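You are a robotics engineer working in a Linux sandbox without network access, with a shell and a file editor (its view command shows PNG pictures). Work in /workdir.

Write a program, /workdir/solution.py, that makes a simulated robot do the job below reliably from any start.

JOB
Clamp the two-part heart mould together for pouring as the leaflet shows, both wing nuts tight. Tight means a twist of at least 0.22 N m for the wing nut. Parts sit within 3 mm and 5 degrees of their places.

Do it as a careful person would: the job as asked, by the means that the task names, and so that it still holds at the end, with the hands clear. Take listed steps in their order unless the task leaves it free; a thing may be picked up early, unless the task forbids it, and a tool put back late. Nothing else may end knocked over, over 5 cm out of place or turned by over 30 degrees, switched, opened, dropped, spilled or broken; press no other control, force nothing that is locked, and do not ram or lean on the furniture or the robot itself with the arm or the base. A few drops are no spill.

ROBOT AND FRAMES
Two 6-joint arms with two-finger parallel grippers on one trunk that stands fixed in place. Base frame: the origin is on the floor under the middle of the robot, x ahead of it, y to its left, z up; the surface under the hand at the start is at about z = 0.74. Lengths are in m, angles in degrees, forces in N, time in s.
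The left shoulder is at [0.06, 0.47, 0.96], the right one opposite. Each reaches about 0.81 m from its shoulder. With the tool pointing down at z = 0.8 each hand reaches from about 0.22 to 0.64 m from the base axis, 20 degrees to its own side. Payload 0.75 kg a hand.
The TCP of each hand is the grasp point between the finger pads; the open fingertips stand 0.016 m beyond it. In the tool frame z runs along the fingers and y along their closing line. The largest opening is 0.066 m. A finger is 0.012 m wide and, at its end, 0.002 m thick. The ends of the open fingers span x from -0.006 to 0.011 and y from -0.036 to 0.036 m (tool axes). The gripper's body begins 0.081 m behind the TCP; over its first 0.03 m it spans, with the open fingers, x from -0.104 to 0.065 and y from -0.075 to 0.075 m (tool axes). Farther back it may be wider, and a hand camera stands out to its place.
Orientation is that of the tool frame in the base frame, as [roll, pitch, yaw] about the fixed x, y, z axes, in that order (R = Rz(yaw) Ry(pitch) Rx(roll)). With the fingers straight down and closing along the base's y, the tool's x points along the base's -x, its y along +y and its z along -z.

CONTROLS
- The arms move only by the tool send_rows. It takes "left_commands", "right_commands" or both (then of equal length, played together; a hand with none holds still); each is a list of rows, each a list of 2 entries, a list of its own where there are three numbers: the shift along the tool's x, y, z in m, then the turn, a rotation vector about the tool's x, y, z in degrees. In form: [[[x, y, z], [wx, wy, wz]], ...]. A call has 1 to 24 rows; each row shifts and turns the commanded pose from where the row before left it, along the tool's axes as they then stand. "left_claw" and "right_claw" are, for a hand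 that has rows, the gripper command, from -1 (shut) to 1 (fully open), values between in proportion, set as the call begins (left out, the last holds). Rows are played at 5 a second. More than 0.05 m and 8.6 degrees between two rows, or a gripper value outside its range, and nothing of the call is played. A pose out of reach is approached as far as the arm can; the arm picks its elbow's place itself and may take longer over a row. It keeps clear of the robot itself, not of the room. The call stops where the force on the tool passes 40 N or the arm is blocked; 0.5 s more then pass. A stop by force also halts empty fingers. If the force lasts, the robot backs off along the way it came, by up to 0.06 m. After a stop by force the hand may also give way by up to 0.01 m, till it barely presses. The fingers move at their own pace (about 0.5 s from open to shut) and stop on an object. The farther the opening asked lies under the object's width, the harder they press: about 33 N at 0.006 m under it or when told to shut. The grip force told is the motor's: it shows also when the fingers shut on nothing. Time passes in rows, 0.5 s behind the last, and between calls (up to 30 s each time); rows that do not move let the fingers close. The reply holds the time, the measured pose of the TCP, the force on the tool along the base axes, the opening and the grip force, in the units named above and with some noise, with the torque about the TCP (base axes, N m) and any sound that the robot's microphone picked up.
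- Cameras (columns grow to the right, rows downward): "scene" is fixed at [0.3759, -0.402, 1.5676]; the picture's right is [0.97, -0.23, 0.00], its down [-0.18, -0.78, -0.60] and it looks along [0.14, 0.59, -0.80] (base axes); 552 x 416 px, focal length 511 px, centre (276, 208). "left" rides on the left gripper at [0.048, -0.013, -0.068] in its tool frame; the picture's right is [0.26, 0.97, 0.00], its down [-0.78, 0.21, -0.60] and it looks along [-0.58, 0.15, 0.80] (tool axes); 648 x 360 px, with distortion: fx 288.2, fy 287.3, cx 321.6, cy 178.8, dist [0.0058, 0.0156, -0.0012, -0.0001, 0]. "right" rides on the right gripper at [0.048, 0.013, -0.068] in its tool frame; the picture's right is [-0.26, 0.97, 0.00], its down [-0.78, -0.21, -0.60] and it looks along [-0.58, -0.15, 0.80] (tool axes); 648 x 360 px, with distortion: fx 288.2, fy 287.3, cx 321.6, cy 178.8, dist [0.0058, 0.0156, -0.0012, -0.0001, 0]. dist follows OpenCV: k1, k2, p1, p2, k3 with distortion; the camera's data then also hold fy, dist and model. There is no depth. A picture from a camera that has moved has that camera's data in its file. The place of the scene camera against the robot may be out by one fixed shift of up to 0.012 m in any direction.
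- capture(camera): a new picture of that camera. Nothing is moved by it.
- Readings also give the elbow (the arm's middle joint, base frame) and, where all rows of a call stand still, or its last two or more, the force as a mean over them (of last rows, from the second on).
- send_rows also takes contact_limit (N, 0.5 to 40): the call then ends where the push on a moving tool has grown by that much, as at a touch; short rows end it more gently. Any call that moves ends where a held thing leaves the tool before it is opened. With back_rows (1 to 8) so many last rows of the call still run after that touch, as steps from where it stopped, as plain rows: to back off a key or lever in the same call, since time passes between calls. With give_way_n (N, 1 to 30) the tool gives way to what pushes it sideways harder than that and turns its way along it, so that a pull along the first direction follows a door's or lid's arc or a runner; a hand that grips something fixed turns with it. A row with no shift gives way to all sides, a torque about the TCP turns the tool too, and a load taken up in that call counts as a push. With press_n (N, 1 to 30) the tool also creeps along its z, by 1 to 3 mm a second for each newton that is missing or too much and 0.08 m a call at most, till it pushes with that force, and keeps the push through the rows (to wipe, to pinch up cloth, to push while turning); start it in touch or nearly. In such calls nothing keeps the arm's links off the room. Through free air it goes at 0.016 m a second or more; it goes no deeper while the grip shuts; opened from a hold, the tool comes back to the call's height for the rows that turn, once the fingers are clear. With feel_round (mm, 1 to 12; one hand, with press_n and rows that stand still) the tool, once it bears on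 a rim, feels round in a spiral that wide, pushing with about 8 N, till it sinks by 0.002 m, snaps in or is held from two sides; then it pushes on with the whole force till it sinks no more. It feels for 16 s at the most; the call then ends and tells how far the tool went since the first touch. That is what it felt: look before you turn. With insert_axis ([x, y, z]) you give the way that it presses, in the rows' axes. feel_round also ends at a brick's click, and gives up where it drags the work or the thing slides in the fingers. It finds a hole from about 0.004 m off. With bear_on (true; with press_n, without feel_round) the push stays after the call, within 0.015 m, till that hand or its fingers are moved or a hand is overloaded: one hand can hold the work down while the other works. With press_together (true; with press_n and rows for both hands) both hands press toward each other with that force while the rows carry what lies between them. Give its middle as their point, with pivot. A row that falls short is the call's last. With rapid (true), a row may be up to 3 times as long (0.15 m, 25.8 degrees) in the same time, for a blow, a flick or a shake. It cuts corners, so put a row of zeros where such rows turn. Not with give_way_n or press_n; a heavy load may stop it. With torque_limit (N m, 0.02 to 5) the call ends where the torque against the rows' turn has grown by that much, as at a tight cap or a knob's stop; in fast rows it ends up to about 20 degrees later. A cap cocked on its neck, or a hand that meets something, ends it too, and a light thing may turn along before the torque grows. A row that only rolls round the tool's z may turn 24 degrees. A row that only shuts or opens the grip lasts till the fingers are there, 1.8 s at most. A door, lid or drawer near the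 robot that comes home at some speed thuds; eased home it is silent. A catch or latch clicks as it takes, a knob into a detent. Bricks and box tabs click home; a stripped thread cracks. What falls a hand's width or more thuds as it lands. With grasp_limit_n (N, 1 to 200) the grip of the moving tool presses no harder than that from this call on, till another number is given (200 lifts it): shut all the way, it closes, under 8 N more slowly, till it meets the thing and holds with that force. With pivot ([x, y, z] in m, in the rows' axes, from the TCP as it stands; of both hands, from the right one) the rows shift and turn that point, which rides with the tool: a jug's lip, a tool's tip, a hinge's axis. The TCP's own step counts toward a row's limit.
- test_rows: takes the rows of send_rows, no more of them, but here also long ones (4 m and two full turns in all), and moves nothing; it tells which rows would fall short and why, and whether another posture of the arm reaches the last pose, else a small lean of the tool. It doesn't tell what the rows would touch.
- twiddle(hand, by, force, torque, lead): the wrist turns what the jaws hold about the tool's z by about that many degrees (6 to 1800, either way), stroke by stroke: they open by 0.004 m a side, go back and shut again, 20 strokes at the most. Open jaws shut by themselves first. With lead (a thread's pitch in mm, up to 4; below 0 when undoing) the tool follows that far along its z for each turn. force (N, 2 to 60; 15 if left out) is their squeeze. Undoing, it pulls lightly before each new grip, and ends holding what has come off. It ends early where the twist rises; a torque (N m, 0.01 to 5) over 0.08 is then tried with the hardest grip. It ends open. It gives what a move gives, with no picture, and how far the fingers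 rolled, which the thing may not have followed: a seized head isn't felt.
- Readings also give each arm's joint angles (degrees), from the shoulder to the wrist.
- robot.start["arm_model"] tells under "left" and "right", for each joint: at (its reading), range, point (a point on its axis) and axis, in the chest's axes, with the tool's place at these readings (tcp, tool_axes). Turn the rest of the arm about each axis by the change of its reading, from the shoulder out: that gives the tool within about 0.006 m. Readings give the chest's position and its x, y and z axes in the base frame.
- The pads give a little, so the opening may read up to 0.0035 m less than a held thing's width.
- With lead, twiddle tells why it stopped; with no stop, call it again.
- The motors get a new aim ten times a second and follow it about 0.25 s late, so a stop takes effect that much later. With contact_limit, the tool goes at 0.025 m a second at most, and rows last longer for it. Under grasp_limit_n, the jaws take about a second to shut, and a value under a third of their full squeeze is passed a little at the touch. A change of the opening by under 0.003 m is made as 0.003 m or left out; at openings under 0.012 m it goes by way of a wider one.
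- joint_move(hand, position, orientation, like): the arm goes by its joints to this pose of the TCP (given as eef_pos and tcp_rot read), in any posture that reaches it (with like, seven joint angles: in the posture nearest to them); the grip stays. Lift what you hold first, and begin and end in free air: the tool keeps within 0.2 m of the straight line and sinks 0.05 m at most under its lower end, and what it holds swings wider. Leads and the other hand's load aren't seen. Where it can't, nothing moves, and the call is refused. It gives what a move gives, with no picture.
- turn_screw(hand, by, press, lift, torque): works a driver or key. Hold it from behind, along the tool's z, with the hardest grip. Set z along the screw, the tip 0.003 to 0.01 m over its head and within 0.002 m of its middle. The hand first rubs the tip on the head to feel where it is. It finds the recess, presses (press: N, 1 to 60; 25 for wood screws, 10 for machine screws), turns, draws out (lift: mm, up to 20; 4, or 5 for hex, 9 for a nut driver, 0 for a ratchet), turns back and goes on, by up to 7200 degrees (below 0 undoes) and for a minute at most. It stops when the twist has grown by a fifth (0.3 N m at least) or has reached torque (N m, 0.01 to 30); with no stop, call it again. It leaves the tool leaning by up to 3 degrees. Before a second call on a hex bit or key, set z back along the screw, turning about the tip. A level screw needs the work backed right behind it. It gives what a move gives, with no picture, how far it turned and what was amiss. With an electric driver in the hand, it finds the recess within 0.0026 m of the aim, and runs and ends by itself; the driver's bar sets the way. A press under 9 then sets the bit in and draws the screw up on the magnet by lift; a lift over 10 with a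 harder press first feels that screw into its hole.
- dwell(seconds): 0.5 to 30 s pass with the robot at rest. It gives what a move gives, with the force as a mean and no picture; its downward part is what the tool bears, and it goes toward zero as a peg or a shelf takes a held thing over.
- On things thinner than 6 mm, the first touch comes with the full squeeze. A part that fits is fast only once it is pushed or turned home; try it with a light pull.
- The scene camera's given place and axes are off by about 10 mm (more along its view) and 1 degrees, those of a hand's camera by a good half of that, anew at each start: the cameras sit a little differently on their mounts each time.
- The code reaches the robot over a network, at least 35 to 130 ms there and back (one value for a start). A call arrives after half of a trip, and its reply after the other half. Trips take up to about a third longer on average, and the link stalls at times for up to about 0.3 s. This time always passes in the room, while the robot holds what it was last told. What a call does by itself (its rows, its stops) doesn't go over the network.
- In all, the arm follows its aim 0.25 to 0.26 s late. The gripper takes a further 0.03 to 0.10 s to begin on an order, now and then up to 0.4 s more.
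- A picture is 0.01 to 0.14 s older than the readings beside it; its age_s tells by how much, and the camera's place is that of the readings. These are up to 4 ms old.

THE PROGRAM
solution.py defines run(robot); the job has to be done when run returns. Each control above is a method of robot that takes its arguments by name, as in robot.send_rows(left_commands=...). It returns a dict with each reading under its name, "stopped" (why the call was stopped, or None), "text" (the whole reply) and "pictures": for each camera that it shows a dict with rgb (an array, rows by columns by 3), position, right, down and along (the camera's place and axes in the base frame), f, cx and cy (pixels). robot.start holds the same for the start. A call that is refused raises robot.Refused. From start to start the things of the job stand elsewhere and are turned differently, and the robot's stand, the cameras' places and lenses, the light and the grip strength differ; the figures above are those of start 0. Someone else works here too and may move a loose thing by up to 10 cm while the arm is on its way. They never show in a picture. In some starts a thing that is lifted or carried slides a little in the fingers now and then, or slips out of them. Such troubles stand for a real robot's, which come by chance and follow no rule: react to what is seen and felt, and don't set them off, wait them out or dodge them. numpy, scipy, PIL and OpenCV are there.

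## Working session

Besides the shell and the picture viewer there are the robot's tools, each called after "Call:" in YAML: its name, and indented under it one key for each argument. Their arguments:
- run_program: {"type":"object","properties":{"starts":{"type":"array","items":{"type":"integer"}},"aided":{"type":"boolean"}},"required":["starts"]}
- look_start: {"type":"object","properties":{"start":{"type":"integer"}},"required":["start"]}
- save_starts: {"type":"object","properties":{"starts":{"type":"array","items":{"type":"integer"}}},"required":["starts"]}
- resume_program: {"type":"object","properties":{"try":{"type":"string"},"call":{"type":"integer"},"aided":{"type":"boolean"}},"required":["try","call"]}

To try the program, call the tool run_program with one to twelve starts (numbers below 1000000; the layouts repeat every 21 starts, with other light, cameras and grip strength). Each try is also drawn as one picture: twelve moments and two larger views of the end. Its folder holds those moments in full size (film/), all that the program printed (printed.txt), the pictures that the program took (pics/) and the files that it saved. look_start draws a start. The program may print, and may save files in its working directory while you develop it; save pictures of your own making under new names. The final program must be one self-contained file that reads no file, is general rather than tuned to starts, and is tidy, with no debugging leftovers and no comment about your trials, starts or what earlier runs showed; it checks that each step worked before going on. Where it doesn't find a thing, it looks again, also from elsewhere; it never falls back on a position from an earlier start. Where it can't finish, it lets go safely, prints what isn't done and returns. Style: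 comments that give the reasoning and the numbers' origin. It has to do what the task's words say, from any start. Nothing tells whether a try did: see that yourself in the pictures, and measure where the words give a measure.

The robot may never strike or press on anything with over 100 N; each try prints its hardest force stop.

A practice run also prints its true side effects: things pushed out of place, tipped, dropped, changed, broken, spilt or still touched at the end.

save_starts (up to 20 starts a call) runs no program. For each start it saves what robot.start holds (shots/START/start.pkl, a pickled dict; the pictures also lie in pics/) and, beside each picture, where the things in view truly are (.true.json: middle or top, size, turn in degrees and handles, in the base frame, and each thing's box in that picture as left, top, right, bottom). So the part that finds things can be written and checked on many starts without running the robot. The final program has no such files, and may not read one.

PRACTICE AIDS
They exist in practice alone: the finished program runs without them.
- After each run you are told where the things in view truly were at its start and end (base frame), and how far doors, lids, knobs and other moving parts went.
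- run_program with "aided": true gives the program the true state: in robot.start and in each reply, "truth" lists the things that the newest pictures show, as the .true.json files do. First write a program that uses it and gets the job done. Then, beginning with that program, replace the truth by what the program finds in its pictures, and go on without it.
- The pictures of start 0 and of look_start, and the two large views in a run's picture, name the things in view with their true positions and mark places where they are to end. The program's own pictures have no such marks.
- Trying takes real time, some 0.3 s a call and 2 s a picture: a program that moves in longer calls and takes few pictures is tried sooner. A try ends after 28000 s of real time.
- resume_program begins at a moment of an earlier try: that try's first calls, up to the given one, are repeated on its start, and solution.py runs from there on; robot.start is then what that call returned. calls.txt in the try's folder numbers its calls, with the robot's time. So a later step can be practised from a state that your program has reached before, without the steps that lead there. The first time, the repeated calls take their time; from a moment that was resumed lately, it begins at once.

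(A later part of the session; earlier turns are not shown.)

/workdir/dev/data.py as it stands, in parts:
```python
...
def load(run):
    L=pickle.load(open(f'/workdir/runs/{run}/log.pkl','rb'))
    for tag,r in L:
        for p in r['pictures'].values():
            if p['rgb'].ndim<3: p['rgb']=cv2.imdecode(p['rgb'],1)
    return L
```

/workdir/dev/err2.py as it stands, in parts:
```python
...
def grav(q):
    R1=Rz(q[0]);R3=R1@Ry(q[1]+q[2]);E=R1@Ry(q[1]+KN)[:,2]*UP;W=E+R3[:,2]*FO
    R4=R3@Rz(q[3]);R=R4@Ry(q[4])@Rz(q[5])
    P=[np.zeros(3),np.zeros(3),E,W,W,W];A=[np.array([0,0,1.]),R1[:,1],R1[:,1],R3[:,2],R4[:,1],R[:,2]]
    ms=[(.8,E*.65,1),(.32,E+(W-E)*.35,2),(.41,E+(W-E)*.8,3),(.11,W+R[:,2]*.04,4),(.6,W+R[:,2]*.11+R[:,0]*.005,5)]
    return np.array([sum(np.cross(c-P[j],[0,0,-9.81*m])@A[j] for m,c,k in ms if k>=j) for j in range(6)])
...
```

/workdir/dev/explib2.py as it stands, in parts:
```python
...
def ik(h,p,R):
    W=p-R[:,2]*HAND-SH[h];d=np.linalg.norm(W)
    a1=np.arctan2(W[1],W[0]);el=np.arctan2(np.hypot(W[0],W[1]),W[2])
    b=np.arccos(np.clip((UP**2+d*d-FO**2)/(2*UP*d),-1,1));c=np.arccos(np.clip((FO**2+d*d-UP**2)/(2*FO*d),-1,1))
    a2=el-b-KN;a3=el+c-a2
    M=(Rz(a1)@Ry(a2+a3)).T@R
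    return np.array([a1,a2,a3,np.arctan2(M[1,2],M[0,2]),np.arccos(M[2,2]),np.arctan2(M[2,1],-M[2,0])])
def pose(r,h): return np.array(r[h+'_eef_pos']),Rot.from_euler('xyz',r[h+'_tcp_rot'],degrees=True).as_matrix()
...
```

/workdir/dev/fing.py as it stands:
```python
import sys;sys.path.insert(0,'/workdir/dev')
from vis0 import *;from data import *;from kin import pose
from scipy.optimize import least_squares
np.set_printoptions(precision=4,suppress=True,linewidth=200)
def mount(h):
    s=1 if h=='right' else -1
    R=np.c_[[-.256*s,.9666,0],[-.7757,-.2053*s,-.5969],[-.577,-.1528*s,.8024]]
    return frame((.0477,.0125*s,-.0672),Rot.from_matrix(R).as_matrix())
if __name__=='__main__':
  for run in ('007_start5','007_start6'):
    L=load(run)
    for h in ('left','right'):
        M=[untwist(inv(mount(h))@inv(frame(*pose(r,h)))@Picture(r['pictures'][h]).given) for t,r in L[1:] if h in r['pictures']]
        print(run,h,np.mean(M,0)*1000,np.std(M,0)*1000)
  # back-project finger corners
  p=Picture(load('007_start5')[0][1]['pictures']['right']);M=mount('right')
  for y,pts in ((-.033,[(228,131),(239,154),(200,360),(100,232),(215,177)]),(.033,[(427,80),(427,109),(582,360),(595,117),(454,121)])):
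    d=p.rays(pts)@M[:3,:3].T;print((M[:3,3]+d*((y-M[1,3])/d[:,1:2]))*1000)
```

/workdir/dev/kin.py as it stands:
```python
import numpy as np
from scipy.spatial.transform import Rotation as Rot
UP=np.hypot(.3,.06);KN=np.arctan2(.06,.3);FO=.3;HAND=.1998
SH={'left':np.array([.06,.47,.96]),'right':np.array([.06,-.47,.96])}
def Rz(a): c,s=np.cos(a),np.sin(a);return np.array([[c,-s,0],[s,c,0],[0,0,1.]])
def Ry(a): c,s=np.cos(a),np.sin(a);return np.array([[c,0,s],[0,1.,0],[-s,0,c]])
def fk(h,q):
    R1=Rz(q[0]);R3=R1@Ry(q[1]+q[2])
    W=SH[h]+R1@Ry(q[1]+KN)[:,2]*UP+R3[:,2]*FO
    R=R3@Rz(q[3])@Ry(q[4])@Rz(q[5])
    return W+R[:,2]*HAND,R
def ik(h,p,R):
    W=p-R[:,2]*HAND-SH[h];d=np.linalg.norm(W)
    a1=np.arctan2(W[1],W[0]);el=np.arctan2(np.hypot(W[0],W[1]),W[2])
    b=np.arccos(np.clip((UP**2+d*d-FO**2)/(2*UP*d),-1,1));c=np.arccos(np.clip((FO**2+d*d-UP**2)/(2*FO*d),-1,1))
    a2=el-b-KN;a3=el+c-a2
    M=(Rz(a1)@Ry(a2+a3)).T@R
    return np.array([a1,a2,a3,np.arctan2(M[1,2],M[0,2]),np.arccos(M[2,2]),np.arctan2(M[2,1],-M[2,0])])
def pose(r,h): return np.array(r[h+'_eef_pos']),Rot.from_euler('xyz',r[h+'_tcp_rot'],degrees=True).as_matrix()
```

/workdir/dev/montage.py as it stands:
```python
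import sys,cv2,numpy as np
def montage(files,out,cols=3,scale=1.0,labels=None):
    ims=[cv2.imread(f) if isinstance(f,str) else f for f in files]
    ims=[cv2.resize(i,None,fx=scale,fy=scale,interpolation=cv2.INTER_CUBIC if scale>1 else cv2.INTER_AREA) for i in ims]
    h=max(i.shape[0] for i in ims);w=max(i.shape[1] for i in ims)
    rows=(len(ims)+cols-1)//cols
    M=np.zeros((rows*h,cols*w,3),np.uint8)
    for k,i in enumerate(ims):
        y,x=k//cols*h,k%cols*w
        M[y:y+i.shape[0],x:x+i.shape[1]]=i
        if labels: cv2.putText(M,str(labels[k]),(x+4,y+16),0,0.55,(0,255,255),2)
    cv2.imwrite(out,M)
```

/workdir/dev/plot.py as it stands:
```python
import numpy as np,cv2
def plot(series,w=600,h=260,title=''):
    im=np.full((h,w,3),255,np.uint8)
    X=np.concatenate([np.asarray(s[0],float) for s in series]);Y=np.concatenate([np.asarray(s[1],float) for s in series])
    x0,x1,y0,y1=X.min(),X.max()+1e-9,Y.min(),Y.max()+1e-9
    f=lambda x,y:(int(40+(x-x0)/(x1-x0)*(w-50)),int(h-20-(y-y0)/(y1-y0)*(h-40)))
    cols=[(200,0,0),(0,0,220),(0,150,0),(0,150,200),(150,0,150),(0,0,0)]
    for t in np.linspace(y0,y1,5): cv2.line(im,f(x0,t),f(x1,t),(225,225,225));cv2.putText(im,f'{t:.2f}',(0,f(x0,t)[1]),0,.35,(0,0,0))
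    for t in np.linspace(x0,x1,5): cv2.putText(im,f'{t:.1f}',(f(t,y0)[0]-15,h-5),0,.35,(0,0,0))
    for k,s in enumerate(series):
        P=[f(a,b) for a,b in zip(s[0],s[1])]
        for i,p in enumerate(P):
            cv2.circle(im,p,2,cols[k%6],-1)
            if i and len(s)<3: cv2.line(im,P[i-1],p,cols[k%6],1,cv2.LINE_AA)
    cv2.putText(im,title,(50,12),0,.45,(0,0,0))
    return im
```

View /workdir/view/a.png

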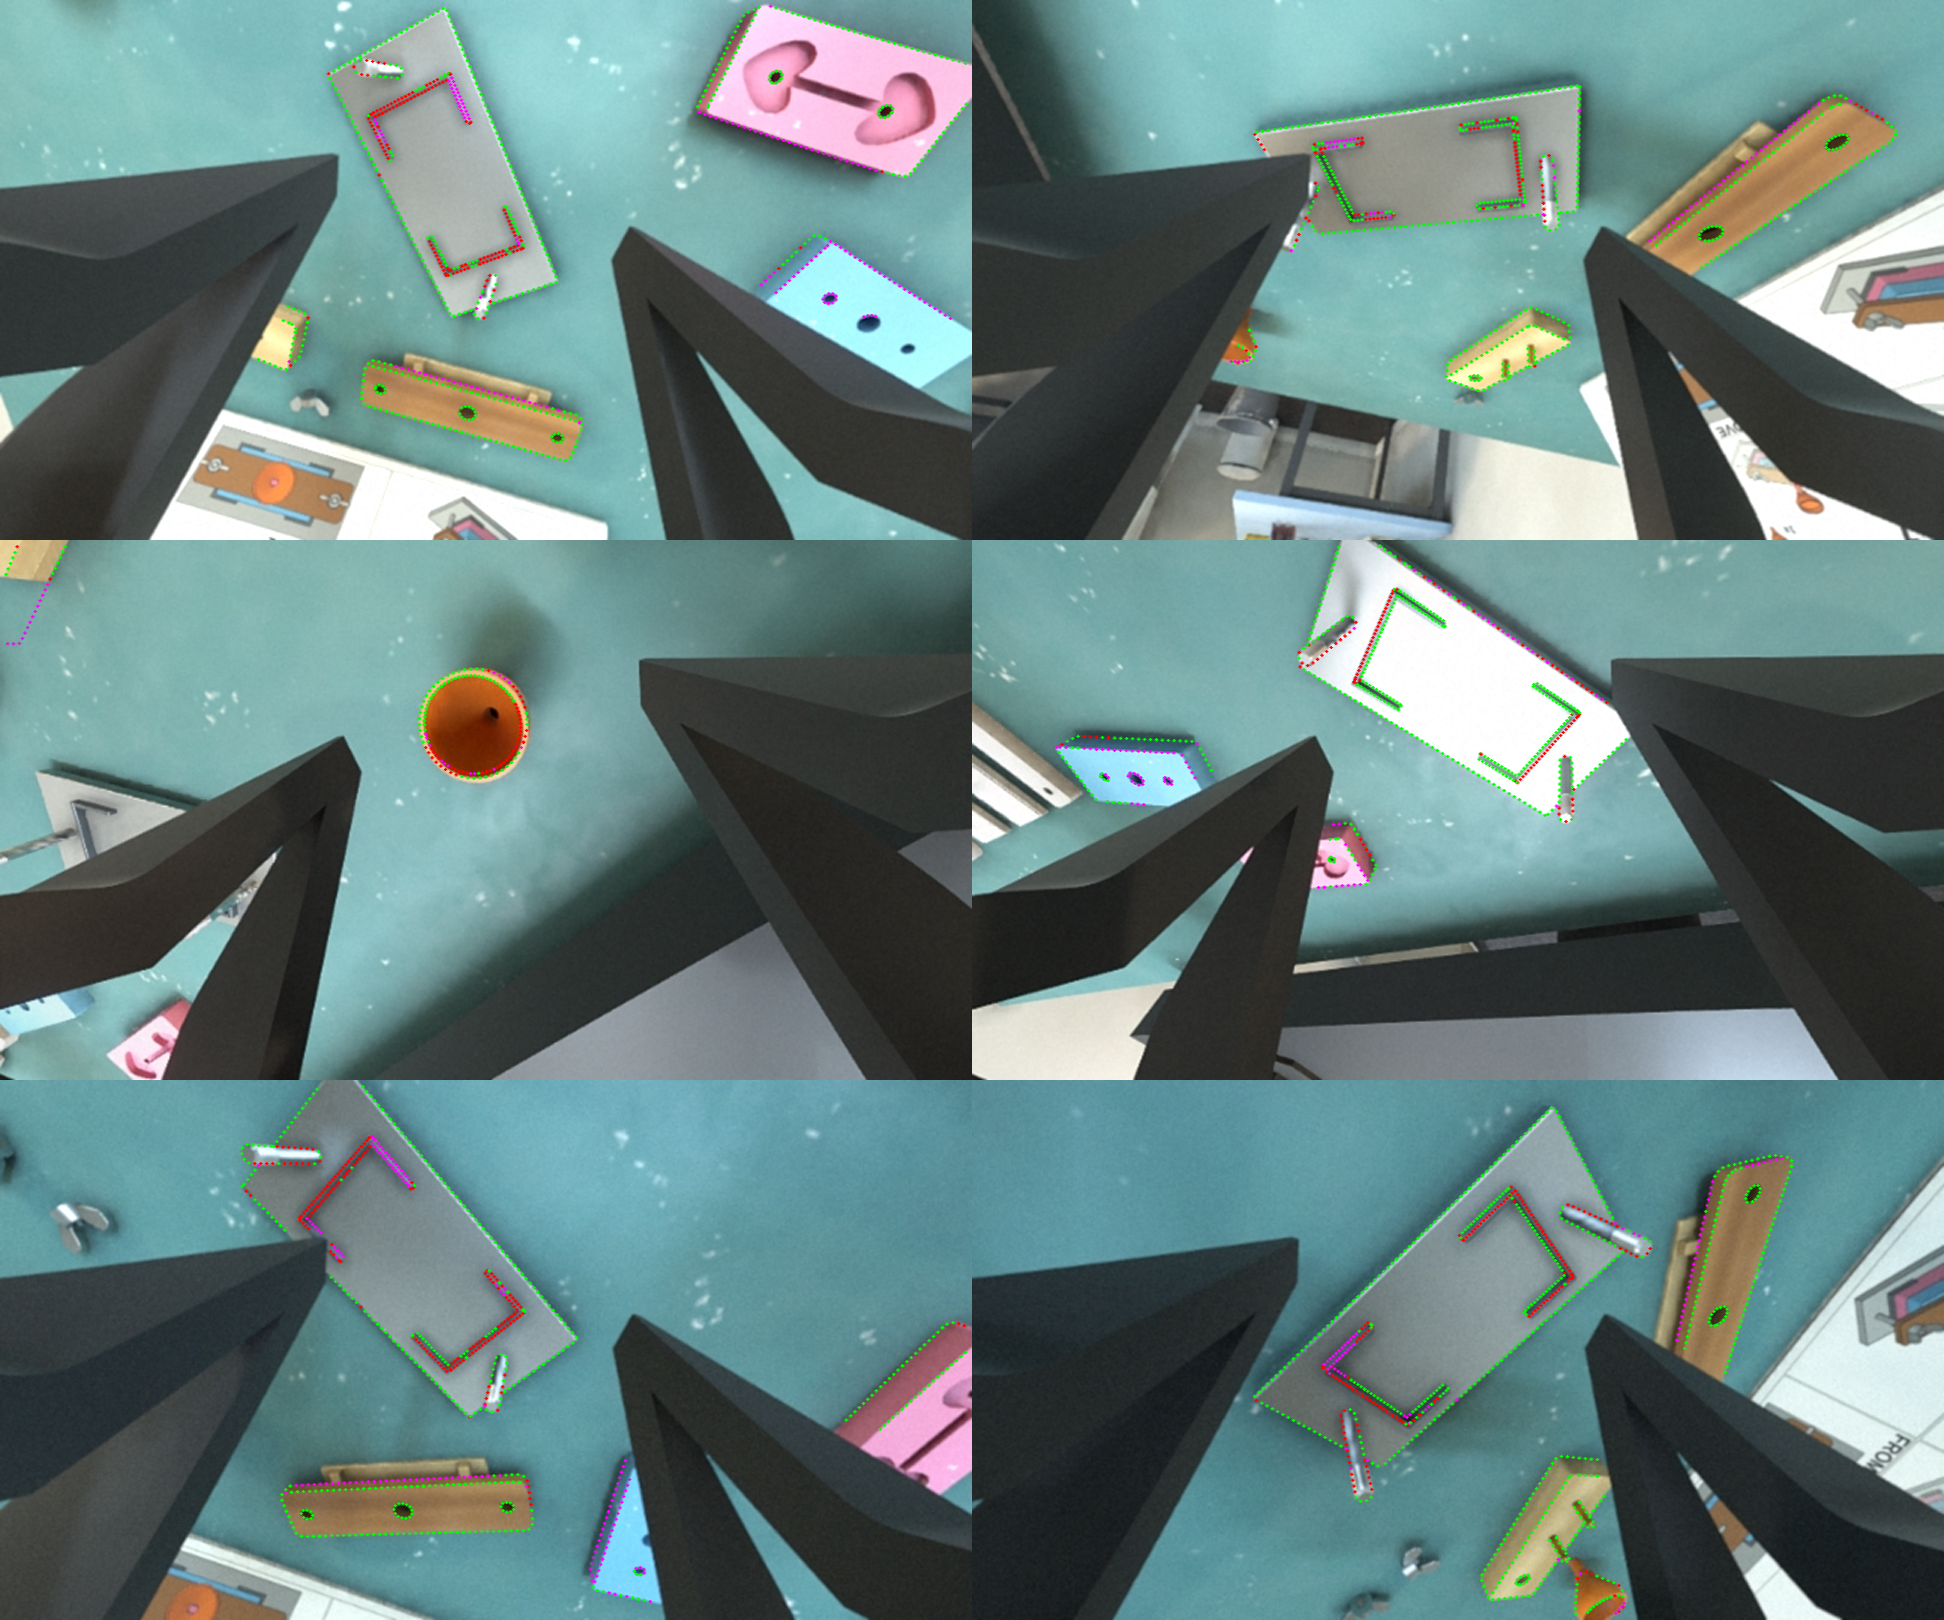

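```bash
cd /workdir
ls runs/005_start13/pics | tr '\n' ' '; cat runs/005_start13/calls.txt | head -50
```

```text
000_left.json 000_left.png 000_right.json 000_right.png 000_scene.json 000_scene.png 006_right.json 006_right.png 009_right.json 009_right.png 011_right.json 011_right.png 014_right.json 014_right.png 017_right.json 017_right.png 022_right.json 022_right.png 026_right.json 026_right.png 028_right.json 028_right.png 030_right.json 030_right.png 034_right.json 034_right.png 038_left.json 038_left.png 040_left.json 040_left.png 044_left.json 044_left.png 046_left.json 046_left.png 049_left.json 049_left.png 051_left.json 051_left.png 052_scene.json 052_scene.png 1 0.8 s send_rows
2 2.0 s send_rows
3 4.1 s send_rows
4 6.3 s send_rows
5 6.5 s capture
6 7.7 s send_rows
7 9.1 s send_rows
8 9.2 s capture
9 10.6 s send_rows
10 10.8 s capture
11 13.6 s send_rows
12 13.7 s capture
13 16.4 s send_rows
14 17.8 s send_rows
15 17.9 s capture
16 19.0 s send_rows
17 21.0 s send_rows
18 22.1 s send_rows
19 22.2 s capture
20 23.2 s send_rows
21 25.0 s send_rows
22 25.1 s capture
23 26.8 s send_rows
24 26.9 s capture
25 28.4 s send_rows
26 28.6 s capture
27 30.0 s send_rows
28 31.3 s send_rows
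29 31.5 s capture
30 34.6 s send_rows
31 36.8 s send_rows
32 37.0 s capture
33 40.2 s send_rows
34 40.3 s capture
35 42.8 s send_rows
36 44.4 s send_rows
37 44.6 s capture
38 46.4 s send_rows
39 46.5 s capture
40 48.0 s send_rows
41 48.1 s capture
42 49.5 s send_rows
43 49.7 s capture
44 49.8 s capture
45 50.0 s test_rows
```

```bash
cd /workdir/dev; cat > fr1.py <<'EOF'
exec(open('err2.py').read().split('groups={}')[0])
from plot import plot
from montage import montage
rows=[]
for st in (0,1,5,6,9,10):
    L=pickle.load(open(f'/workdir/runs/007_start{st}/log.pkl','rb'))
    for h in ('left','right'):
        prev=None
        for t,r in L:
            if h not in r['cmd']: continue
            q=ik(h,*pose(r,h));qc=ik(h,*r['cmd'][h])
            if prev is not None and np.abs(q-prev).max()>.01: rows.append((st,q,qc-q,grav(q)))
            prev=q
st=np.array([r[0] for r in rows]);Q,D,G=[np.array([r[i] for r in rows]) for i in (1,2,3)]
ims=[plot([(G[st==s,j] if j else Q[st==s,0],np.clip(np.degrees(D[st==s,j]),-3,3),0) for s in (0,1,5,6,9,10)],title=f'J{j+1}',h=330) for j in range(6)]
montage(ims,'/workdir/view/a.png',3)
L=pickle.load(open(f'/workdir/runs/007_start5/log.pkl','rb'))
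p=[r['pictures']['left'] for t,r in L if 'left' in r['pictures']][8];print({k:v for k,v in p.items() if k!='rgb'})
print({k:v for k,v in L[30][1].items() if k not in('pictures','truth','arm_model','cmd')})
EOF
python3 fr1.py
```

```text
{'position': array([0.273 , 0.0844, 0.9874]), 'right': array([ 0.1361,  0.9822, -0.1291]), 'down': array([ 0.7754, -0.0246,  0.631 ]), 'along': array([ 0.6165, -0.1859, -0.765 ]), 'f': 288.2, 'cx': 321.6, 'cy': 178.8, 'fy': 287.3, 'dist': array([ 0.0058,  0.0156, -0.0012, -0.0001,  0.    ]), 'model': 'radial', 'age_s': 0.024}
{'stopped': None, 'text': 'taken', 't': 32.2, 'left_eef_pos': [0.3976, 0.1237, 0.9147], 'left_tcp_rot': [-179.4, 11.5, 98.7], 'left_contact_force': [4.4, -4.6, -0.6], 'left_ft_torque': [0.0, 0.14, -0.03], 'left_grip_width': 0.066, 'left_grip_force': 0.1, 'left_joint angles': [42.6, 22.8, 0.0, 87.2, 8.7, 61.6, -42.3], 'left_elbow': [0.186, 0.354, 1.2131], 'right_eef_pos': [0.2492, -0.4199, 1.0165], 'right_tcp_rot': [-179.8, -0.9, 179.9], 'right_contact_force': [0.9, 0.4, 0.8], 'right_ft_torque': [0.0, 0.1, 0.08], 'right_grip_width': 0.066, 'right_grip_force': 0.0, 'right_joint angles': [14.8, -30.2, 0.0, 126.4, 0.1, 84.7, 14.8], 'right_elbow': [-0.036, -0.4951, 1.249], 'chest position': [-0.0001, 0.0001, 0.9599], 'chest axes': [[1.0, 0.0, 0.0], [0.0, 1.0, 0.0], [0.0, 0.0, 1.0]], 'taken': '', 'left_mean force': [5.51, -5.38, 0.17], 'right_mean force': [2.49, 0.35, 0.44], "left joints allow a turn about the tool's z of": [130.0, -210.0]}
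```

View /workdir/view/a.png

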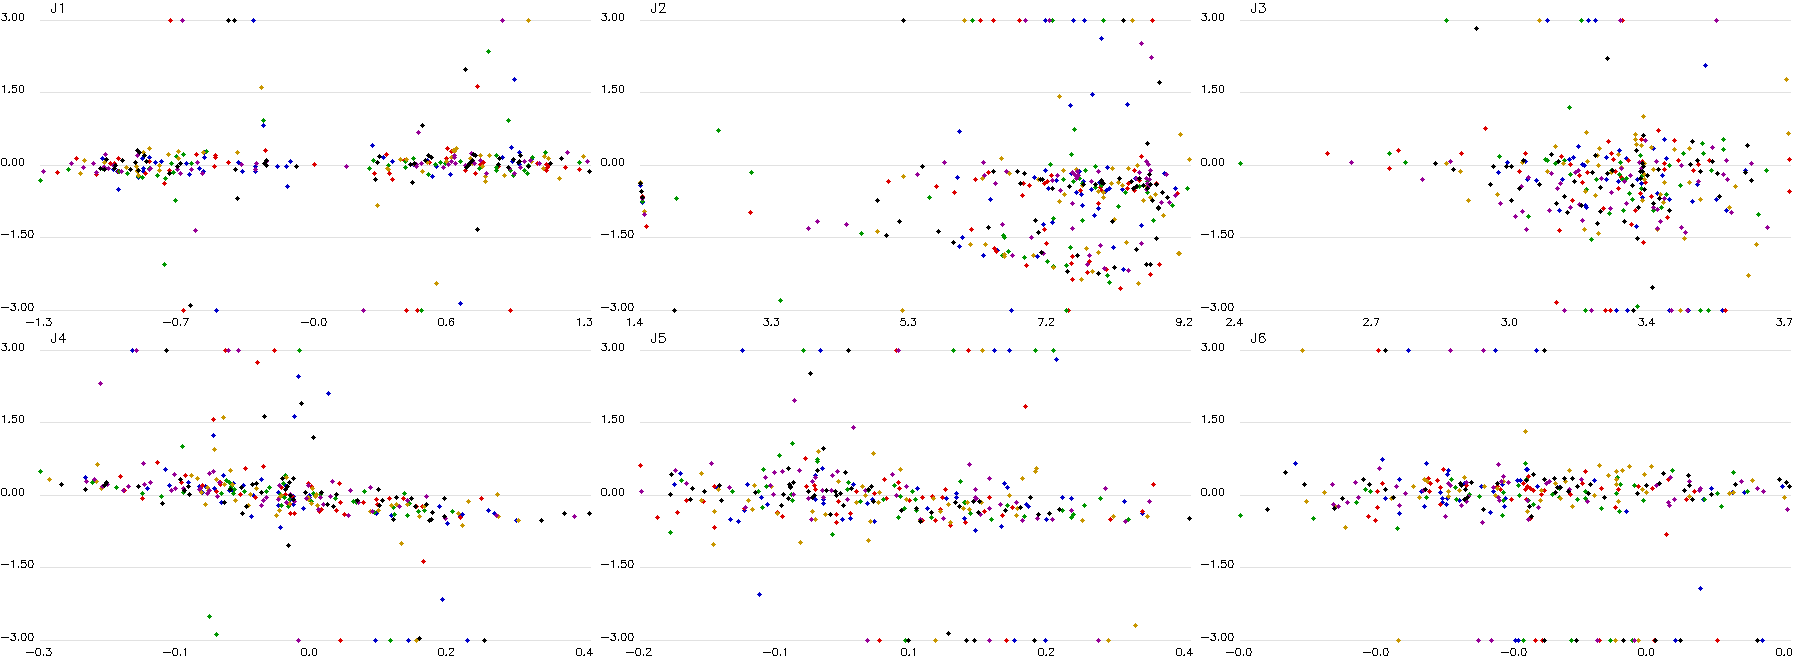

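```bash
cd /workdir/dev; cat > mot.py <<'EOF'
import numpy as np, pickle, cv2
from scipy.spatial.transform import Rotation as Rot
UP=np.hypot(.3,.06);KN=np.arctan2(.06,.3);FO=.3;HAND=.1998
SH={'left':np.array([.06,.47,.96]),'right':np.array([.06,-.47,.96])}
rad=np.radians;deg=np.degrees
def Rx(a): c,s=np.cos(a),np.sin(a);return np.array([[1.,0,0],[0,c,-s],[0,s,c]])
def Rz(a): c,s=np.cos(a),np.sin(a);return np.array([[c,-s,0],[s,c,0],[0,0,1.]])
def Ry(a): c,s=np.cos(a),np.sin(a);return np.array([[c,0,s],[0,1.,0],[-s,0,c]])
def frame(p=(0,0,0),R=None):
    T=np.eye(4);T[:3,3]=p
    if R is not None:T[:3,:3]=R
    return T
def inv(T): return frame(-T[:3,:3].T@T[:3,3],T[:3,:3].T)
def apply(T,P): return P@T[:3,:3].T+T[:3,3]
def twist(v): return frame(v[:3],Rot.from_rotvec(v[3:]).as_matrix())
def untwist(T): return np.r_[T[:3,3],Rot.from_matrix(T[:3,:3]).as_rotvec()]
def wrap(a): return (a+np.pi)%(2*np.pi)-np.pi
def fk(q):
    R1=Rz(q[0]);R3=R1@Ry(q[1]+q[2])
    W=R1@Ry(q[1]+KN)[:,2]*UP+R3[:,2]*FO
    R=R3@Rz(q[3])@Ry(q[4])@Rz(q[5])
    return frame(W+R[:,2]*HAND,R)
def ik(T):
    R=T[:3,:3];W=T[:3,3]-R[:,2]*HAND;d=np.linalg.norm(W)
    a1=np.arctan2(W[1],W[0]);el=np.arctan2(np.hypot(W[0],W[1]),W[2])
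    b=np.arccos(np.clip((UP**2+d*d-FO**2)/(2*UP*d),-1,1));c=np.arccos(np.clip((FO**2+d*d-UP**2)/(2*FO*d),-1,1))
    a2=el-b-KN;a3=el+c-a2
    M=(Rz(a1)@Ry(a2+a3)).T@R
    return np.array([a1,a2,a3,np.arctan2(M[1,2],M[0,2]),np.arccos(M[2,2]),np.arctan2(M[2,1],-M[2,0])])
def grav(q):
    R1=Rz(q[0]);R3=R1@Ry(q[1]+q[2]);E=R1@Ry(q[1]+KN)[:,2]*UP;W=E+R3[:,2]*FO
    R4=R3@Rz(q[3]);R=R4@Ry(q[4])@Rz(q[5])
    P=[np.zeros(3),np.zeros(3),E,W,W,W];A=[np.array([0,0,1.]),R1[:,1],R1[:,1],R3[:,2],R4[:,1],R[:,2]]
    ms=[(.8,E*.65,1),(.32,E+(W-E)*.35,2),(.41,E+(W-E)*.8,3),(.11,W+R[:,2]*.04,4),(.6,W+R[:,2]*.11+R[:,0]*.005,5)]
    return np.array([sum(np.cross(c-P[j],[0,0,-9.81*m])@A[j] for m,c,k in ms if k>=j) for j in range(6)])
def down(yaw=0,pitch=0,roll=0): return Rz(rad(yaw))@Ry(-rad(pitch))@Rx(rad(roll))@np.diag([-1.,1,-1])
def reach(h,T): return np.linalg.norm(T[:3,3]-T[:3,2]*HAND-SH[h])
LOG=[];OUT=open('out.txt','w')
def say(*a): print(*a,file=OUT,flush=True)
np.set_printoptions(precision=2,suppress=True,linewidth=200)
class Arm:
    def __init__(s,robot,h,cal=None):
        s.r=robot;s.h=h;s.rep=robot.start;s.cal=np.zeros(12) if cal is None else np.array(cal)
        s.bias=np.zeros((2,6));s.read(robot.start);s.cmd=None;s.tag=''
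    def read(s,rep):
        s.rep=rep;s.q=ik(frame(np.array(rep[s.h+'_eef_pos'])-SH[s.h],Rot.from_euler('xyz',rep[s.h+'_tcp_rot'],degrees=True).as_matrix()))
        s.width=rep[s.h+'_grip_width']
    def tool(s,q=None): return frame(SH[s.h])@twist(s.cal[6:])@fk((s.q if q is None else q)+s.cal[:6])
    def joints(s,T): return ik(inv(frame(SH[s.h])@twist(s.cal[6:]))@T)-s.cal[:6]
    def edges(s,q):
        g=grav(q);mid=-g*rad([0,.145,.17,1.6,.8,0]);half=rad([.12,.25,.2,.12,.25,.12])+np.abs(g)*rad([0,.075,.07,0,0,0])
        return np.array([mid-half,mid+half])+s.bias
    def call(s,name,**k):
        q0=s.q;rep=getattr(s.r,name)(**k);s.read(rep)
        LOG.append(dict(name=name,tag=s.tag,h=s.h,q0=q0,q=s.q,cmd=s.cmd,rep={k:v for k,v in rep.items() if k not in('pictures','truth')}))
        return rep
    def jump(s,q):
        e=s.edges(q);s.cmd=q+np.where(q>s.q,e[1],e[0]);T=frame(SH[s.h])@fk(s.cmd)
        return s.call('joint_move',hand=s.h,position=T[:3,3].tolist(),orientation=Rot.from_matrix(T[:3,:3]).as_euler('xyz',degrees=True).tolist())
    def rows(s,cmds):
        out=[];c=s.cmd
        for q in cmds:
            n=1
            while True:
                T=[fk(c+(q-c)*t) for t in np.linspace(0,1,n+1)];R=[untwist(inv(a)@b) for a,b in zip(T,T[1:])]
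                if all(np.linalg.norm(r[:3])<.049 and np.linalg.norm(r[3:])<rad(8.5) for r in R): break
                n+=1
            out+=[([r[:3].tolist(),deg(r[3:]).tolist()],c+(q-c)*(i+1)/n) for i,r in enumerate(R)];c=q
        return out
    def play(s,path,hold=1,claw=None,learn=True,tol=rad(.03),**k):
        cmds=[];prev=s.q;off=s.cmd-s.q;way=np.zeros(6)
        for q in path:
            e=s.edges(q);d=np.where(np.abs(q-prev)>tol,np.sign(q-prev),0)
            off=np.where(d>0,e[1],np.where(d<0,e[0],np.clip(off,e[0],e[1])));way=np.where(d!=0,d,way);prev=np.where(d!=0,q,prev);cmds.append(prev+off)
        rows=s.rows(cmds+[cmds[-1] if cmds else s.cmd]*hold);q0=s.q
        if claw is not None:k[s.h+'_claw']=claw
        for i in range(0,len(rows),24):
            s.cmd=rows[i:i+24][-1][1];rep=s.call('send_rows',**{s.h+'_commands':[r for r,c in rows[i:i+24]]},**k)
            if rep['stopped']: say('STOP',rep['stopped']);return rep
        LOG[-1].update(way=way,goal=prev)
        if learn:
            err=s.cmd-s.q-s.edges(s.q)
            for j in np.flatnonzero(way):
                i=int(way[j]>0);moved=abs(s.q[j]-q0[j])>rad(.04)
                if moved: s.bias[i,j]+=.7*err[i,j]
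                else: s.bias[i,j]+=max(err[i,j]*way[j],0)*way[j]
        return rep
    def line(s,T,step=.03,turn=7,T0=None,q0=None):
        T0=s.tool() if T0 is None else T0;q0=s.joints(T0);q1=s.joints(T);v=Rot.from_matrix(T0[:3,:3].T@T[:3,:3]).as_rotvec()
        n=int(max(1,np.ceil(np.linalg.norm(T[:3,3]-T0[:3,3])/step),np.ceil(deg(np.abs(q1-q0)[3:].max())/turn)));P=[]
        for t in np.linspace(0,1,n+1)[1:]:
            R=s.tool(q0+(q1-q0)*t)[:3,:3] if deg(np.linalg.norm(v))>20 or abs(q1[5]-q0[5])>1 else T0[:3,:3]@Rot.from_rotvec(v*t).as_matrix()
            P.append(s.joints(frame(T0[:3,3]+(T[:3,3]-T0[:3,3])*t,R)))
        return P
    def miss(s,T):
        A=s.tool();return np.r_[(A[:3,3]-T[:3,3])*1000,deg(Rot.from_matrix(A[:3,:3]@T[:3,:3].T).as_rotvec())]
    def go(s,T,step=.03,**k): return s.play(s.line(T,step),**k)
    def settle(s,T,tol=.4,n=5):
        for i in range(n):
            m=s.miss(T)
            if np.hypot(*m[:2])<tol and abs(m[2])<2*tol and np.abs(m[3:]).max()<.5: break
            s.play([s.joints(T)])
        return s.miss(T)
    def claw(s,width,hold=3,**k): return s.play([],hold=hold,claw=float(np.clip(width/.033-1,-1,1)),learn=False,**k)
    def cap(s,cam=None):
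        rep=s.r.capture(camera=cam or s.h);p=rep['pictures'][cam or s.h]
        LOG.append(dict(name='capture',tag=s.tag,h=s.h,cam=cam or s.h,q=s.q,width=s.width,pic={**p,'rgb':cv2.imencode('.png',p['rgb'])[1]},truth=rep.get('truth')));return rep
def save(): pickle.dump(LOG,open('log.pkl','wb'))
EOF
cat > e_set.py <<'EOF'
def run(robot):
    rng=np.random.default_rng(int(robot.start['left_eef_pos'][0]*1e4))
    try:
        A={h:Arm(robot,h) for h in SH}
        for h,a in A.items(): a.jump(a.joints(frame((.25,SH[h][1]*.9,1.02),down(0))))
        a=A['right']
        for k in range(9):
            r=rng.uniform(.3,.59);az=rng.uniform(15,55);R=down(az+rng.uniform(-100,100),rng.choice([0,0,rng.uniform(0,30)]),0)
            p=SH['right']+[r*np.cos(rad(az)),r*np.sin(rad(az)),0];p[2]=.89
            a.tag='far';a.go(frame(p+[0,0,.03],R));a.go(frame(p,R));T=frame(p,R);say(k,round(r,2),a.miss(T))
            for m in range(2):
                a.tag='fine'
                for i in range(3): a.play([a.joints(T)]);say('   ',a.miss(T))
                T=frame(T[:3,3]+np.r_[rng.normal(size=2)*.002,0],R);say('  shift')
            a.tag='down'
            for i in range(4):
                T=frame(T[:3,3]-[0,0,.004*(1+i//2*2)],R);a.go(T,step=.004);say('   d',a.miss(T))
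        say(deg(a.bias))
    finally: save()
EOF
cat mot.py e_set.py > ../solution.py
```

```text
(no output)
```

Call:
run_program:
  starts: [5,6,9,10]

```text
start 5: the program ran to its end; ended at 145 s after 110 calls; force stops 0; side effects: none; picture: runs/008_start5/film.png
truly, at the start (base frame, m): clamp base middle [0.404, 0.005, 0.774], turned 32.0 degrees; pink mould half middle [0.317, 0.217, 0.75], turned 80.0 degrees; core pin middle [0.562, -0.143, 0.765], turned -102.0 degrees; core pin middle [0.554, -0.183, 0.765], turned -102.0 degrees; blue mould half middle [0.446, 0.295, 0.749], turned 67.0 degrees; clamp bar middle [0.594, 0.045, 0.756], turned -93.0 degrees; pouring funnel middle [0.289, -0.246, 0.765], turned 37.0 degrees; wing nut middle [0.635, -0.105, 0.748], turned 95.0 degrees; wing nut middle [0.57, -0.324, 0.748], turned 21.0 degrees; parts block middle [0.553, -0.188, 0.75], turned -102.0 degrees; clamp bar rest middle [0.594, 0.045, 0.746], turned -93.0 degrees
truly, at the end (base frame, m): clamp base middle [0.404, 0.005, 0.774], turned 32.0 degrees; pink mould half middle [0.317, 0.217, 0.75], turned 80.0 degrees; core pin middle [0.562, -0.143, 0.765], turned -102.0 degrees; core pin middle [0.554, -0.183, 0.765], turned -102.0 degrees; blue mould half middle [0.446, 0.295, 0.749], turned 67.0 degrees; clamp bar middle [0.594, 0.045, 0.756], turned -93.0 degrees; pouring funnel middle [0.289, -0.246, 0.765], turned 37.0 degrees; wing nut middle [0.635, -0.105, 0.748], turned 95.0 degrees; wing nut middle [0.57, -0.324, 0.748], turned 21.0 degrees; parts block middle [0.553, -0.188, 0.75], turned -102.0 degrees; cottage ridge beam middle [0.514, 0.41, 0.746], turned -90.0 degrees; cottage roof slab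 middle [0.514, 0.483, 0.754], turned 90.0 degrees; cottage roof slab middle [0.514, 0.562, 0.754], turned -90.0 degrees; clamp bar rest middle [0.594, 0.045, 0.746], turned -93.0 degrees

start 6: the program ran to its end; ended at 147 s after 112 calls; force stops 0; side effects: none; picture: runs/008_start6/film.png
truly, at the start (base frame, m): clamp base middle [0.408, -0.009, 0.774], turned -117.0 degrees; pink mould half middle [0.388, 0.301, 0.75], turned 177.0 degrees; core pin middle [0.572, -0.135, 0.765], turned -91.0 degrees; core pin middle [0.572, -0.175, 0.765], turned -91.0 degrees; blue mould half middle [0.528, 0.208, 0.749], turned 13.0 degrees; clamp bar middle [0.585, 0.039, 0.756], turned -60.0 degrees; pouring funnel middle [0.651, -0.238, 0.765], turned -10.0 degrees; wing nut middle [0.466, -0.212, 0.748], turned 143.0 degrees; wing nut middle [0.441, -0.268, 0.748], turned 30.0 degrees; parts block middle [0.572, -0.18, 0.75], turned -91.0 degrees; clamp bar rest middle [0.585, 0.039, 0.746], turned -60.0 degrees
truly, at the end (base frame, m): clamp base middle [0.408, -0.009, 0.774], turned -117.0 degrees; pink mould half middle [0.388, 0.301, 0.75], turned 177.0 degrees; core pin middle [0.572, -0.175, 0.765], turned -91.0 degrees; blue mould half middle [0.528, 0.208, 0.749], turned 13.0 degrees; clamp bar middle [0.585, 0.039, 0.756], turned -60.0 degrees; pouring funnel middle [0.651, -0.238, 0.765], turned -10.0 degrees; wing nut middle [0.466, -0.212, 0.748], turned 143.0 degrees; wing nut middle [0.441, -0.268, 0.748], turned 30.0 degrees; parts block middle [0.572, -0.18, 0.75], turned -91.0 degrees; cottage ridge beam middle [0.514, 0.41, 0.746], turned -90.0 degrees; cottage roof slab middle [0.514, 0.483, 0.754], turned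 90.0 degrees; clamp bar rest middle [0.585, 0.039, 0.746], turned -60.0 degrees; cottage roof slab middle [0.514, 0.562, 0.754], turned -90.0 degrees

start 9: the program ran to its end; ended at 145 s after 111 calls; force stops 0; side effects: none; picture: runs/008_start9/film.png
truly, at the start (base frame, m): clamp base middle [0.366, -0.091, 0.774], turned 55.0 degrees; pink mould half middle [0.451, 0.281, 0.75], turned 9.0 degrees; core pin middle [0.584, -0.073, 0.765], turned -93.0 degrees; core pin middle [0.582, -0.113, 0.765], turned -93.0 degrees; blue mould half middle [0.622, 0.274, 0.749], turned -175.0 degrees; clamp bar middle [0.533, 0.12, 0.756], turned -88.0 degrees; pouring funnel middle [0.511, -0.255, 0.765], turned 106.0 degrees; wing nut middle [0.369, 0.172, 0.748], turned 20.0 degrees; wing nut middle [0.506, -0.022, 0.748], turned -4.0 degrees; clamp bar rest middle [0.533, 0.12, 0.746], turned -88.0 degrees; parts block middle [0.582, -0.118, 0.75], turned -93.0 degrees
truly, at the end (base frame, m): clamp base middle [0.366, -0.091, 0.774], turned 55.0 degrees; pink mould half middle [0.451, 0.281, 0.75], turned 9.0 degrees; core pin middle [0.584, -0.073, 0.765], turned -93.0 degrees; core pin middle [0.582, -0.113, 0.765], turned -93.0 degrees; blue mould half middle [0.622, 0.274, 0.749], turned -175.0 degrees; clamp bar middle [0.533, 0.12, 0.756], turned -88.0 degrees; pouring funnel middle [0.511, -0.255, 0.765], turned 106.0 degrees; wing nut middle [0.369, 0.172, 0.748], turned 20.0 degrees; wing nut middle [0.506, -0.022, 0.748], turned -4.0 degrees; parts block middle [0.582, -0.118, 0.75], turned -93.0 degrees; cottage ridge beam middle [0.514, 0.46, 0.746], turned -90.0 degrees; cottage roof slab middle [0.514, 0.533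, 0.754], turned 90.0 degrees; cottage roof slab middle [0.514, 0.612, 0.754], turned -90.0 degrees

start 10: the program ran to its end; ended at 148 s after 111 calls; force stops 0; side effects: none; picture: runs/008_start10/film.png
truly, at the start (base frame, m): clamp base middle [0.335, 0.02, 0.774], turned 94.0 degrees; pink mould half middle [0.392, 0.24, 0.75], turned 77.0 degrees; core pin middle [0.563, -0.148, 0.765], turned -86.0 degrees; core pin middle [0.566, -0.188, 0.765], turned -86.0 degrees; blue mould half middle [0.561, 0.213, 0.749], turned -141.0 degrees; clamp bar middle [0.541, 0.026, 0.756], turned -116.0 degrees; pouring funnel middle [0.665, -0.174, 0.765], turned -120.0 degrees; wing nut middle [0.463, -0.233, 0.748], turned 49.0 degrees; wing nut middle [0.376, -0.15, 0.748], turned 73.0 degrees; parts block middle [0.566, -0.193, 0.75], turned -86.0 degrees; clamp bar rest middle [0.541, 0.026, 0.746], turned -116.0 degrees; cottage ridge beam middle [0.514, 0.41, 0.746], turned -90.0 degrees
truly, at the end (base frame, m): clamp base middle [0.335, 0.02, 0.774], turned 94.0 degrees; pink mould half middle [0.392, 0.24, 0.75], turned 77.0 degrees; core pin middle [0.566, -0.188, 0.765], turned -86.0 degrees; blue mould half middle [0.561, 0.213, 0.749], turned -141.0 degrees; clamp bar middle [0.541, 0.026, 0.756], turned -116.0 degrees; pouring funnel middle [0.665, -0.174, 0.765], turned -120.0 degrees; wing nut middle [0.463, -0.233, 0.748], turned 49.0 degrees; wing nut middle [0.376, -0.15, 0.748], turned 73.0 degrees; parts block middle [0.566, -0.193, 0.75], turned -86.0 degrees; clamp bar rest middle [0.541, 0.026, 0.746], turned -116.0 degrees; cottage ridge beam middle [0.514, 0.41, 0.746], turned -90.0 degrees; cottage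 roof slab middle [0.514, 0.483, 0.754], turned 90.0 degrees; cottage roof slab middle [0.514, 0.562, 0.754], turned -90.0 degrees
```

```bash
cd /workdir; tail -n 58 runs/008_start5/out.txt; for s in 6 9 10; do tail -n 2 runs/008_start$s/out.txt; done; grep STOP runs/008*/out.txt
```

```text
   d [ 0.66  0.13  1.5   0.16  0.25 -0.3 ]
   d [-1.14  0.13 -0.5  -0.15  0.25  0.17]
   d [-1.04 -1.17  0.3   0.13 -0.25  0.17]
   d [ 0.56  0.53  0.4   0.19 -0.43 -0.16]
5 0.54 [-2.03 -0.81 -1.2   0.24  0.04  0.12]
    [-1.33 -0.21 -3.8  -0.02  0.5   0.  ]
    [ 0.27  0.19  1.4  -0.02 -0.1  -0.  ]
    [ 0.07  0.79 -1.9   0.01  0.23  0.12]
  shift
    [ 1.84  1.06  0.5   0.04 -0.04  0.14]
    [-0.26 -0.34 -0.5   0.04 -0.04  0.04]
    [-0.26 -0.24 -0.4   0.04 -0.04  0.14]
  shift
   d [ 1.17 -0.43  0.2   0.18 -0.03 -0.42]
   d [-2.63 -0.43 -0.1  -0.2   0.3  -0.02]
   d [-1.73  0.47 -0.8  -0.2   0.3   0.18]
   d [ 0.37 -0.43 -1.2   0.09  0.17 -0.18]
6 0.3 [-0.67 -0.38 -0.9  -0.35  0.08  0.09]
    [-0.27  0.32  0.9  -0.08 -0.21  0.09]
    [ 0.13  0.32  0.6   0.21 -0.08  0.09]
    [-0.37 -0.28 -0.6  -0.21 -0.07  0.09]
  shift
    [ 1.23  1.3   0.7  -0.28  0.01 -0.01]
    [ 0.93  1.8   1.2   0.36  0.2  -0.01]
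    [-0.37  0.7   0.    0.21 -0.08 -0.01]
  shift
   d [-0.46 -0.29 -0.9  -0.07  0.07 -0.01]
   d [ 0.54  0.31 -0.4   0.    0.   -0.01]
   d [ 0.24 -0.59  0.5   0.    0.   -0.01]
   d [ 0.44  0.11 -0.2   0.    0.   -0.01]
7 0.34 [ 1.08 -1.65  0.7   0.04 -0.18 -0.26]
    [ 0.88 -1.15  0.8   0.13 -0.14 -0.36]
    [-1.12  0.95 -0.5  -0.03  0.19  0.3 ]
    [-0.72 -1.05 -0.    0.01  0.11  0.06]
  shift
    [ 0.97 -0.24  0.    0.05  0.02  0.02]
    [ 0.17 -0.44 -0.8   0.05  0.02 -0.08]
    [-0.53  0.96  1.2   0.14  0.07 -0.08]
  shift
   d [ 0.13  0.82 -2.1  -0.16  0.23  0.15]
   d [-0.17  0.82  0.8   0.14  0.07 -0.08]
   d [-1.07  0.72  1.6   0.18 -0.01 -0.12]
   d [-1.47 -1.28 -0.7   0.   -0.1  -0.02]
8 0.39 [ 0.83 -0.49  0.5   0.07 -0.44  0.01]
    [ 0.03 -0.19 -1.4  -0.14  0.02 -0.29]
    [ 0.83 -0.59  1.5  -0.08 -0.06 -0.19]
    [ 0.33  0.41  0.1  -0.02 -0.14  0.11]
  shift
    [1.47 1.17 0.5  0.   0.   0.21]
    [0.47 0.17 0.7  0.02 0.14 0.11]
    [-0.33 -1.03 -0.1  -0.1  -0.2  -0.49]
  shift
   d [-1.11  0.1   0.3  -0.04  0.22  0.11]
   d [-0.71  0.1   0.8   0.02  0.14  0.11]
   d [ 0.39  0.8  -1.5   0.02  0.14  0.11]
   d [-0.41 -0.6  -0.8   0.02  0.14  0.11]
[[ 0.09 -0.13 -0.09 -0.33  0.06  0.13]
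 [ 0.02 -0.12  0.03 -0.11 -0.08  0.3 ]]
[[ 0.08 -0.18 -0.17 -0.2   0.36  0.2 ]
 [-0.01  0.03 -0.21 -0.13 -0.22  0.05]]
[[ 0.08 -0.29 -0.13 -0.01  0.47 -0.08]
 [ 0.08 -0.25 -0.24  0.    0.07  0.29]]
[[ 0.08 -0.04  0.15  0.02  0.47  0.13]
 [ 0.11  0.14 -0.23 -0.03 -0.37  0.15]]
```

```bash
cd /workdir/dev; cat > fr2.py <<'EOF'
import pickle,numpy as np
from plot import plot
from montage import montage
np.set_printoptions(precision=2,suppress=True,linewidth=200)
deg=np.degrees
L=pickle.load(open('/workdir/runs/008_start5/log.pkl','rb'))
idx=[i for i,l in enumerate(L) if l['tag']=='far']
for a,b in zip(L[63:88],L[64:89]):
    print(b['tag'][:4],'dcmd',deg(b['cmd']-a['cmd']),'dq',deg(b['q']-a['q']),'e',deg(b['cmd']-b['q']))
D=[]
for s in (5,6,9,10):
    L=pickle.load(open(f'/workdir/runs/008_start{s}/log.pkl','rb'))
    D+=[(deg(b['cmd']-a['cmd']),deg(b['q']-a['q']),deg(b['cmd']-b['q']),deg(b['q'])) for a,b in zip(L,L[1:]) if b['tag'] in('fine','down')]
D=np.array(D)
montage([plot([(np.clip(D[:,1,j],-1,1),D[:,2,j],0)],title=f'J{j+1} e vs dq',h=330) for j in range(6)],'/workdir/view/a.png',3)
EOF
python3 fr2.py
```

```text
fine dcmd [ 0.15  0.2  -0.88 -0.27  0.14  0.39] dq [ 0.05  0.59 -0.61 -0.25  0.5   0.42] e [ 0.06 -0.07 -1.3  -0.08  0.06  0.16]
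fine dcmd [ 0.02 -2.13 -0.13 -0.22 -0.    0.13] dq [ 0.06 -0.4  -0.3  -0.45  0.11  0.31] e [ 0.02 -1.81 -1.14  0.15 -0.06 -0.02]
fine dcmd [-0.12  1.92  0.46  0.1   0.22 -0.1 ] dq [-0.01  0.43 -0.1   0.33  0.   -0.31] e [-0.08 -0.32 -0.58 -0.08  0.16  0.18]
fine dcmd [ 0.15 -2.1   0.58  0.01 -0.3   0.03] dq [ 0.02 -0.26  0.01 -0.13 -0.    0.06] e [ 0.05 -2.15 -0.01  0.06 -0.13  0.15]
fine dcmd [ 0.   -0.22  0.64 -0.03 -0.29  0.09] dq [-0.02 -0.36  0.83  0.07 -0.47 -0.05] e [ 0.07 -2.01 -0.2  -0.04  0.05  0.29]
fine dcmd [ 0.02  1.83 -1.16 -0.08  0.19  0.13] dq [-0.01  0.01 -0.04  0.05  0.05 -0.13] e [ 0.09 -0.18 -1.33 -0.17  0.19  0.54]
down dcmd [ 0.25  0.66 -0.39 -0.13 -0.49  0.35] dq [ 0.15  0.72 -0.47 -0.14 -0.43  0.75] e [ 0.19 -0.23 -1.25 -0.16  0.12  0.14]
down dcmd [ 0.07  0.3   1.46  0.25 -0.5  -0.53] dq [ 0.22  0.01  0.74 -0.08 -0.26 -0.22] e [ 0.04  0.06 -0.53  0.16 -0.12 -0.17]
down dcmd [-0.24  1.32  0.48  0.62 -1.9  -0.85] dq [ 0.01  1.34  0.4   0.56 -1.66 -0.85] e [-0.22  0.04 -0.46  0.22 -0.35 -0.16]
down dcmd [-0.14  1.1   0.63  0.61 -1.92 -0.73] dq [-0.24  1.27  0.56  0.83 -2.02 -0.77] e [-0.12 -0.13 -0.38  0.   -0.26 -0.12]
far dcmd [ 20.86 -35.68  33.21 -14.56  24.03  35.52] dq [ 20.31 -34.47  32.84 -14.3   23.45  35.04] e [ 0.43 -1.33 -0.01 -0.26  0.32  0.36]
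far dcmd [ 0.25  4.65  3.22  0.   -6.56  0.09] dq [ 0.52  3.34  3.31 -0.19 -6.03  0.32] e [ 0.16 -0.02 -0.1  -0.07 -0.2   0.13]
fine dcmd [-0.47 -1.5   0.    0.21 -0.1  -0.45] dq [ 0.05 -0.31 -0.04 -0.04 -0.05  0.08] e [-0.37 -1.21 -0.07  0.18 -0.26 -0.4 ]
fine dcmd [-0.15  1.39 -0.    0.26 -0.06 -0.19] dq [-0.25  0.01  0.06  0.35 -0.19 -0.45] e [-0.27  0.17 -0.13  0.08 -0.13 -0.14]
fine dcmd [ 0.51  0.14  0.   -0.45  0.56  0.5 ] dq [ 0.18  0.2   0.04 -0.34  0.09  0.37] e [ 0.07  0.11 -0.17 -0.03  0.34 -0.  ]
fine dcmd [-0.61  0.17 -1.3   0.38  0.05 -0.5 ] dq [-0.15  0.5  -0.91  0.01  0.52 -0.06] e [-0.39 -0.22 -0.55  0.33 -0.12 -0.44]
fine dcmd [-0.08 -1.38  1.02  0.22 -0.5  -0.18] dq [-0.27 -0.23  0.17  0.7  -0.28 -0.67] e [-0.2  -1.37  0.29 -0.14 -0.33  0.05]
fine dcmd [ 0.47 -0.08  0.29 -0.44 -0.12  0.42] dq [ 0.24 -0.19  0.51 -0.37 -0.4   0.46] e [ 0.02 -1.26  0.08 -0.2  -0.05  0.01]
down dcmd [-0.69  1.71  0.26 -0.07 -0.66 -0.46] dq [-0.4   0.65  0.35 -0.09 -0.69 -0.34] e [-0.27 -0.19 -0.01 -0.18 -0.03 -0.11]
down dcmd [ 0.01  0.43  0.26  0.   -0.76  0.01] dq [-0.06  0.55  0.14 -0.01 -0.79 -0.05] e [-0.2  -0.32  0.12 -0.17  0.   -0.04]
down dcmd [ 0.29  1.41  1.03  0.   -2.43  0.  ] dq [-0.07  1.26  1.07  0.   -2.33 -0.07] e [ 0.16 -0.17  0.08 -0.17 -0.1   0.03]
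down dcmd [ 0.08  1.68  0.86  0.   -2.54  0.09] dq [ 0.06  1.81  0.78  0.   -2.59  0.06] e [ 0.17 -0.29  0.16 -0.17 -0.06  0.06]
far dcmd [ -23.19   -1.84  -10.31   28.84   13.78 -109.33] dq [ -22.64   -0.88   -9.3    28.47   13.37 -109.05] e [-0.38 -1.25 -0.84  0.2   0.36 -0.23]
far dcmd [-0.08  4.41  3.38  1.51 -5.15 -3.36] dq [-0.43  3.26  2.5   1.46 -4.83 -3.46] e [-0.03 -0.1   0.04  0.25  0.04 -0.12]
fine dcmd [ 0.5   0.14 -0.9  -0.01  0.3   0.24] dq [ 0.04 -0.01  0.03  0.14 -0.04  0.04] e [ 0.44  0.05 -0.89  0.1   0.37  0.07]
```

```bash
cd /workdir/dev; cat > e_ramp.py <<'EOF'
def raw(a,dq,hold=0,tag=''):
    a.tag=tag;rows=a.rows([a.cmd+rad(dq)]*(1+hold));a.cmd=rows[-1][1];a.call('send_rows',**{a.h+'_commands':[r for r,c in rows]})
def run(robot):
    try:
        a=Arm(robot,'right');a.jump(a.joints(frame((.42,-.2,.92),down(20))))
        s=np.array([1,1,1,1,-1,1.])
        raw(a,s*3,2)
        for i in range(8): raw(a,s*0,1,'zero')
        for i in range(50): raw(a,s*.04,1,'up')
        for i in range(8): raw(a,s*0,1,'zero')
        for i in range(25): raw(a,s*.2,1,'up2')
        for i in range(60): raw(a,-s*.06,1,'dn')
    finally: save()
EOF
cat mot.py e_ramp.py > ../solution.py
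```

```text
(no output)
```

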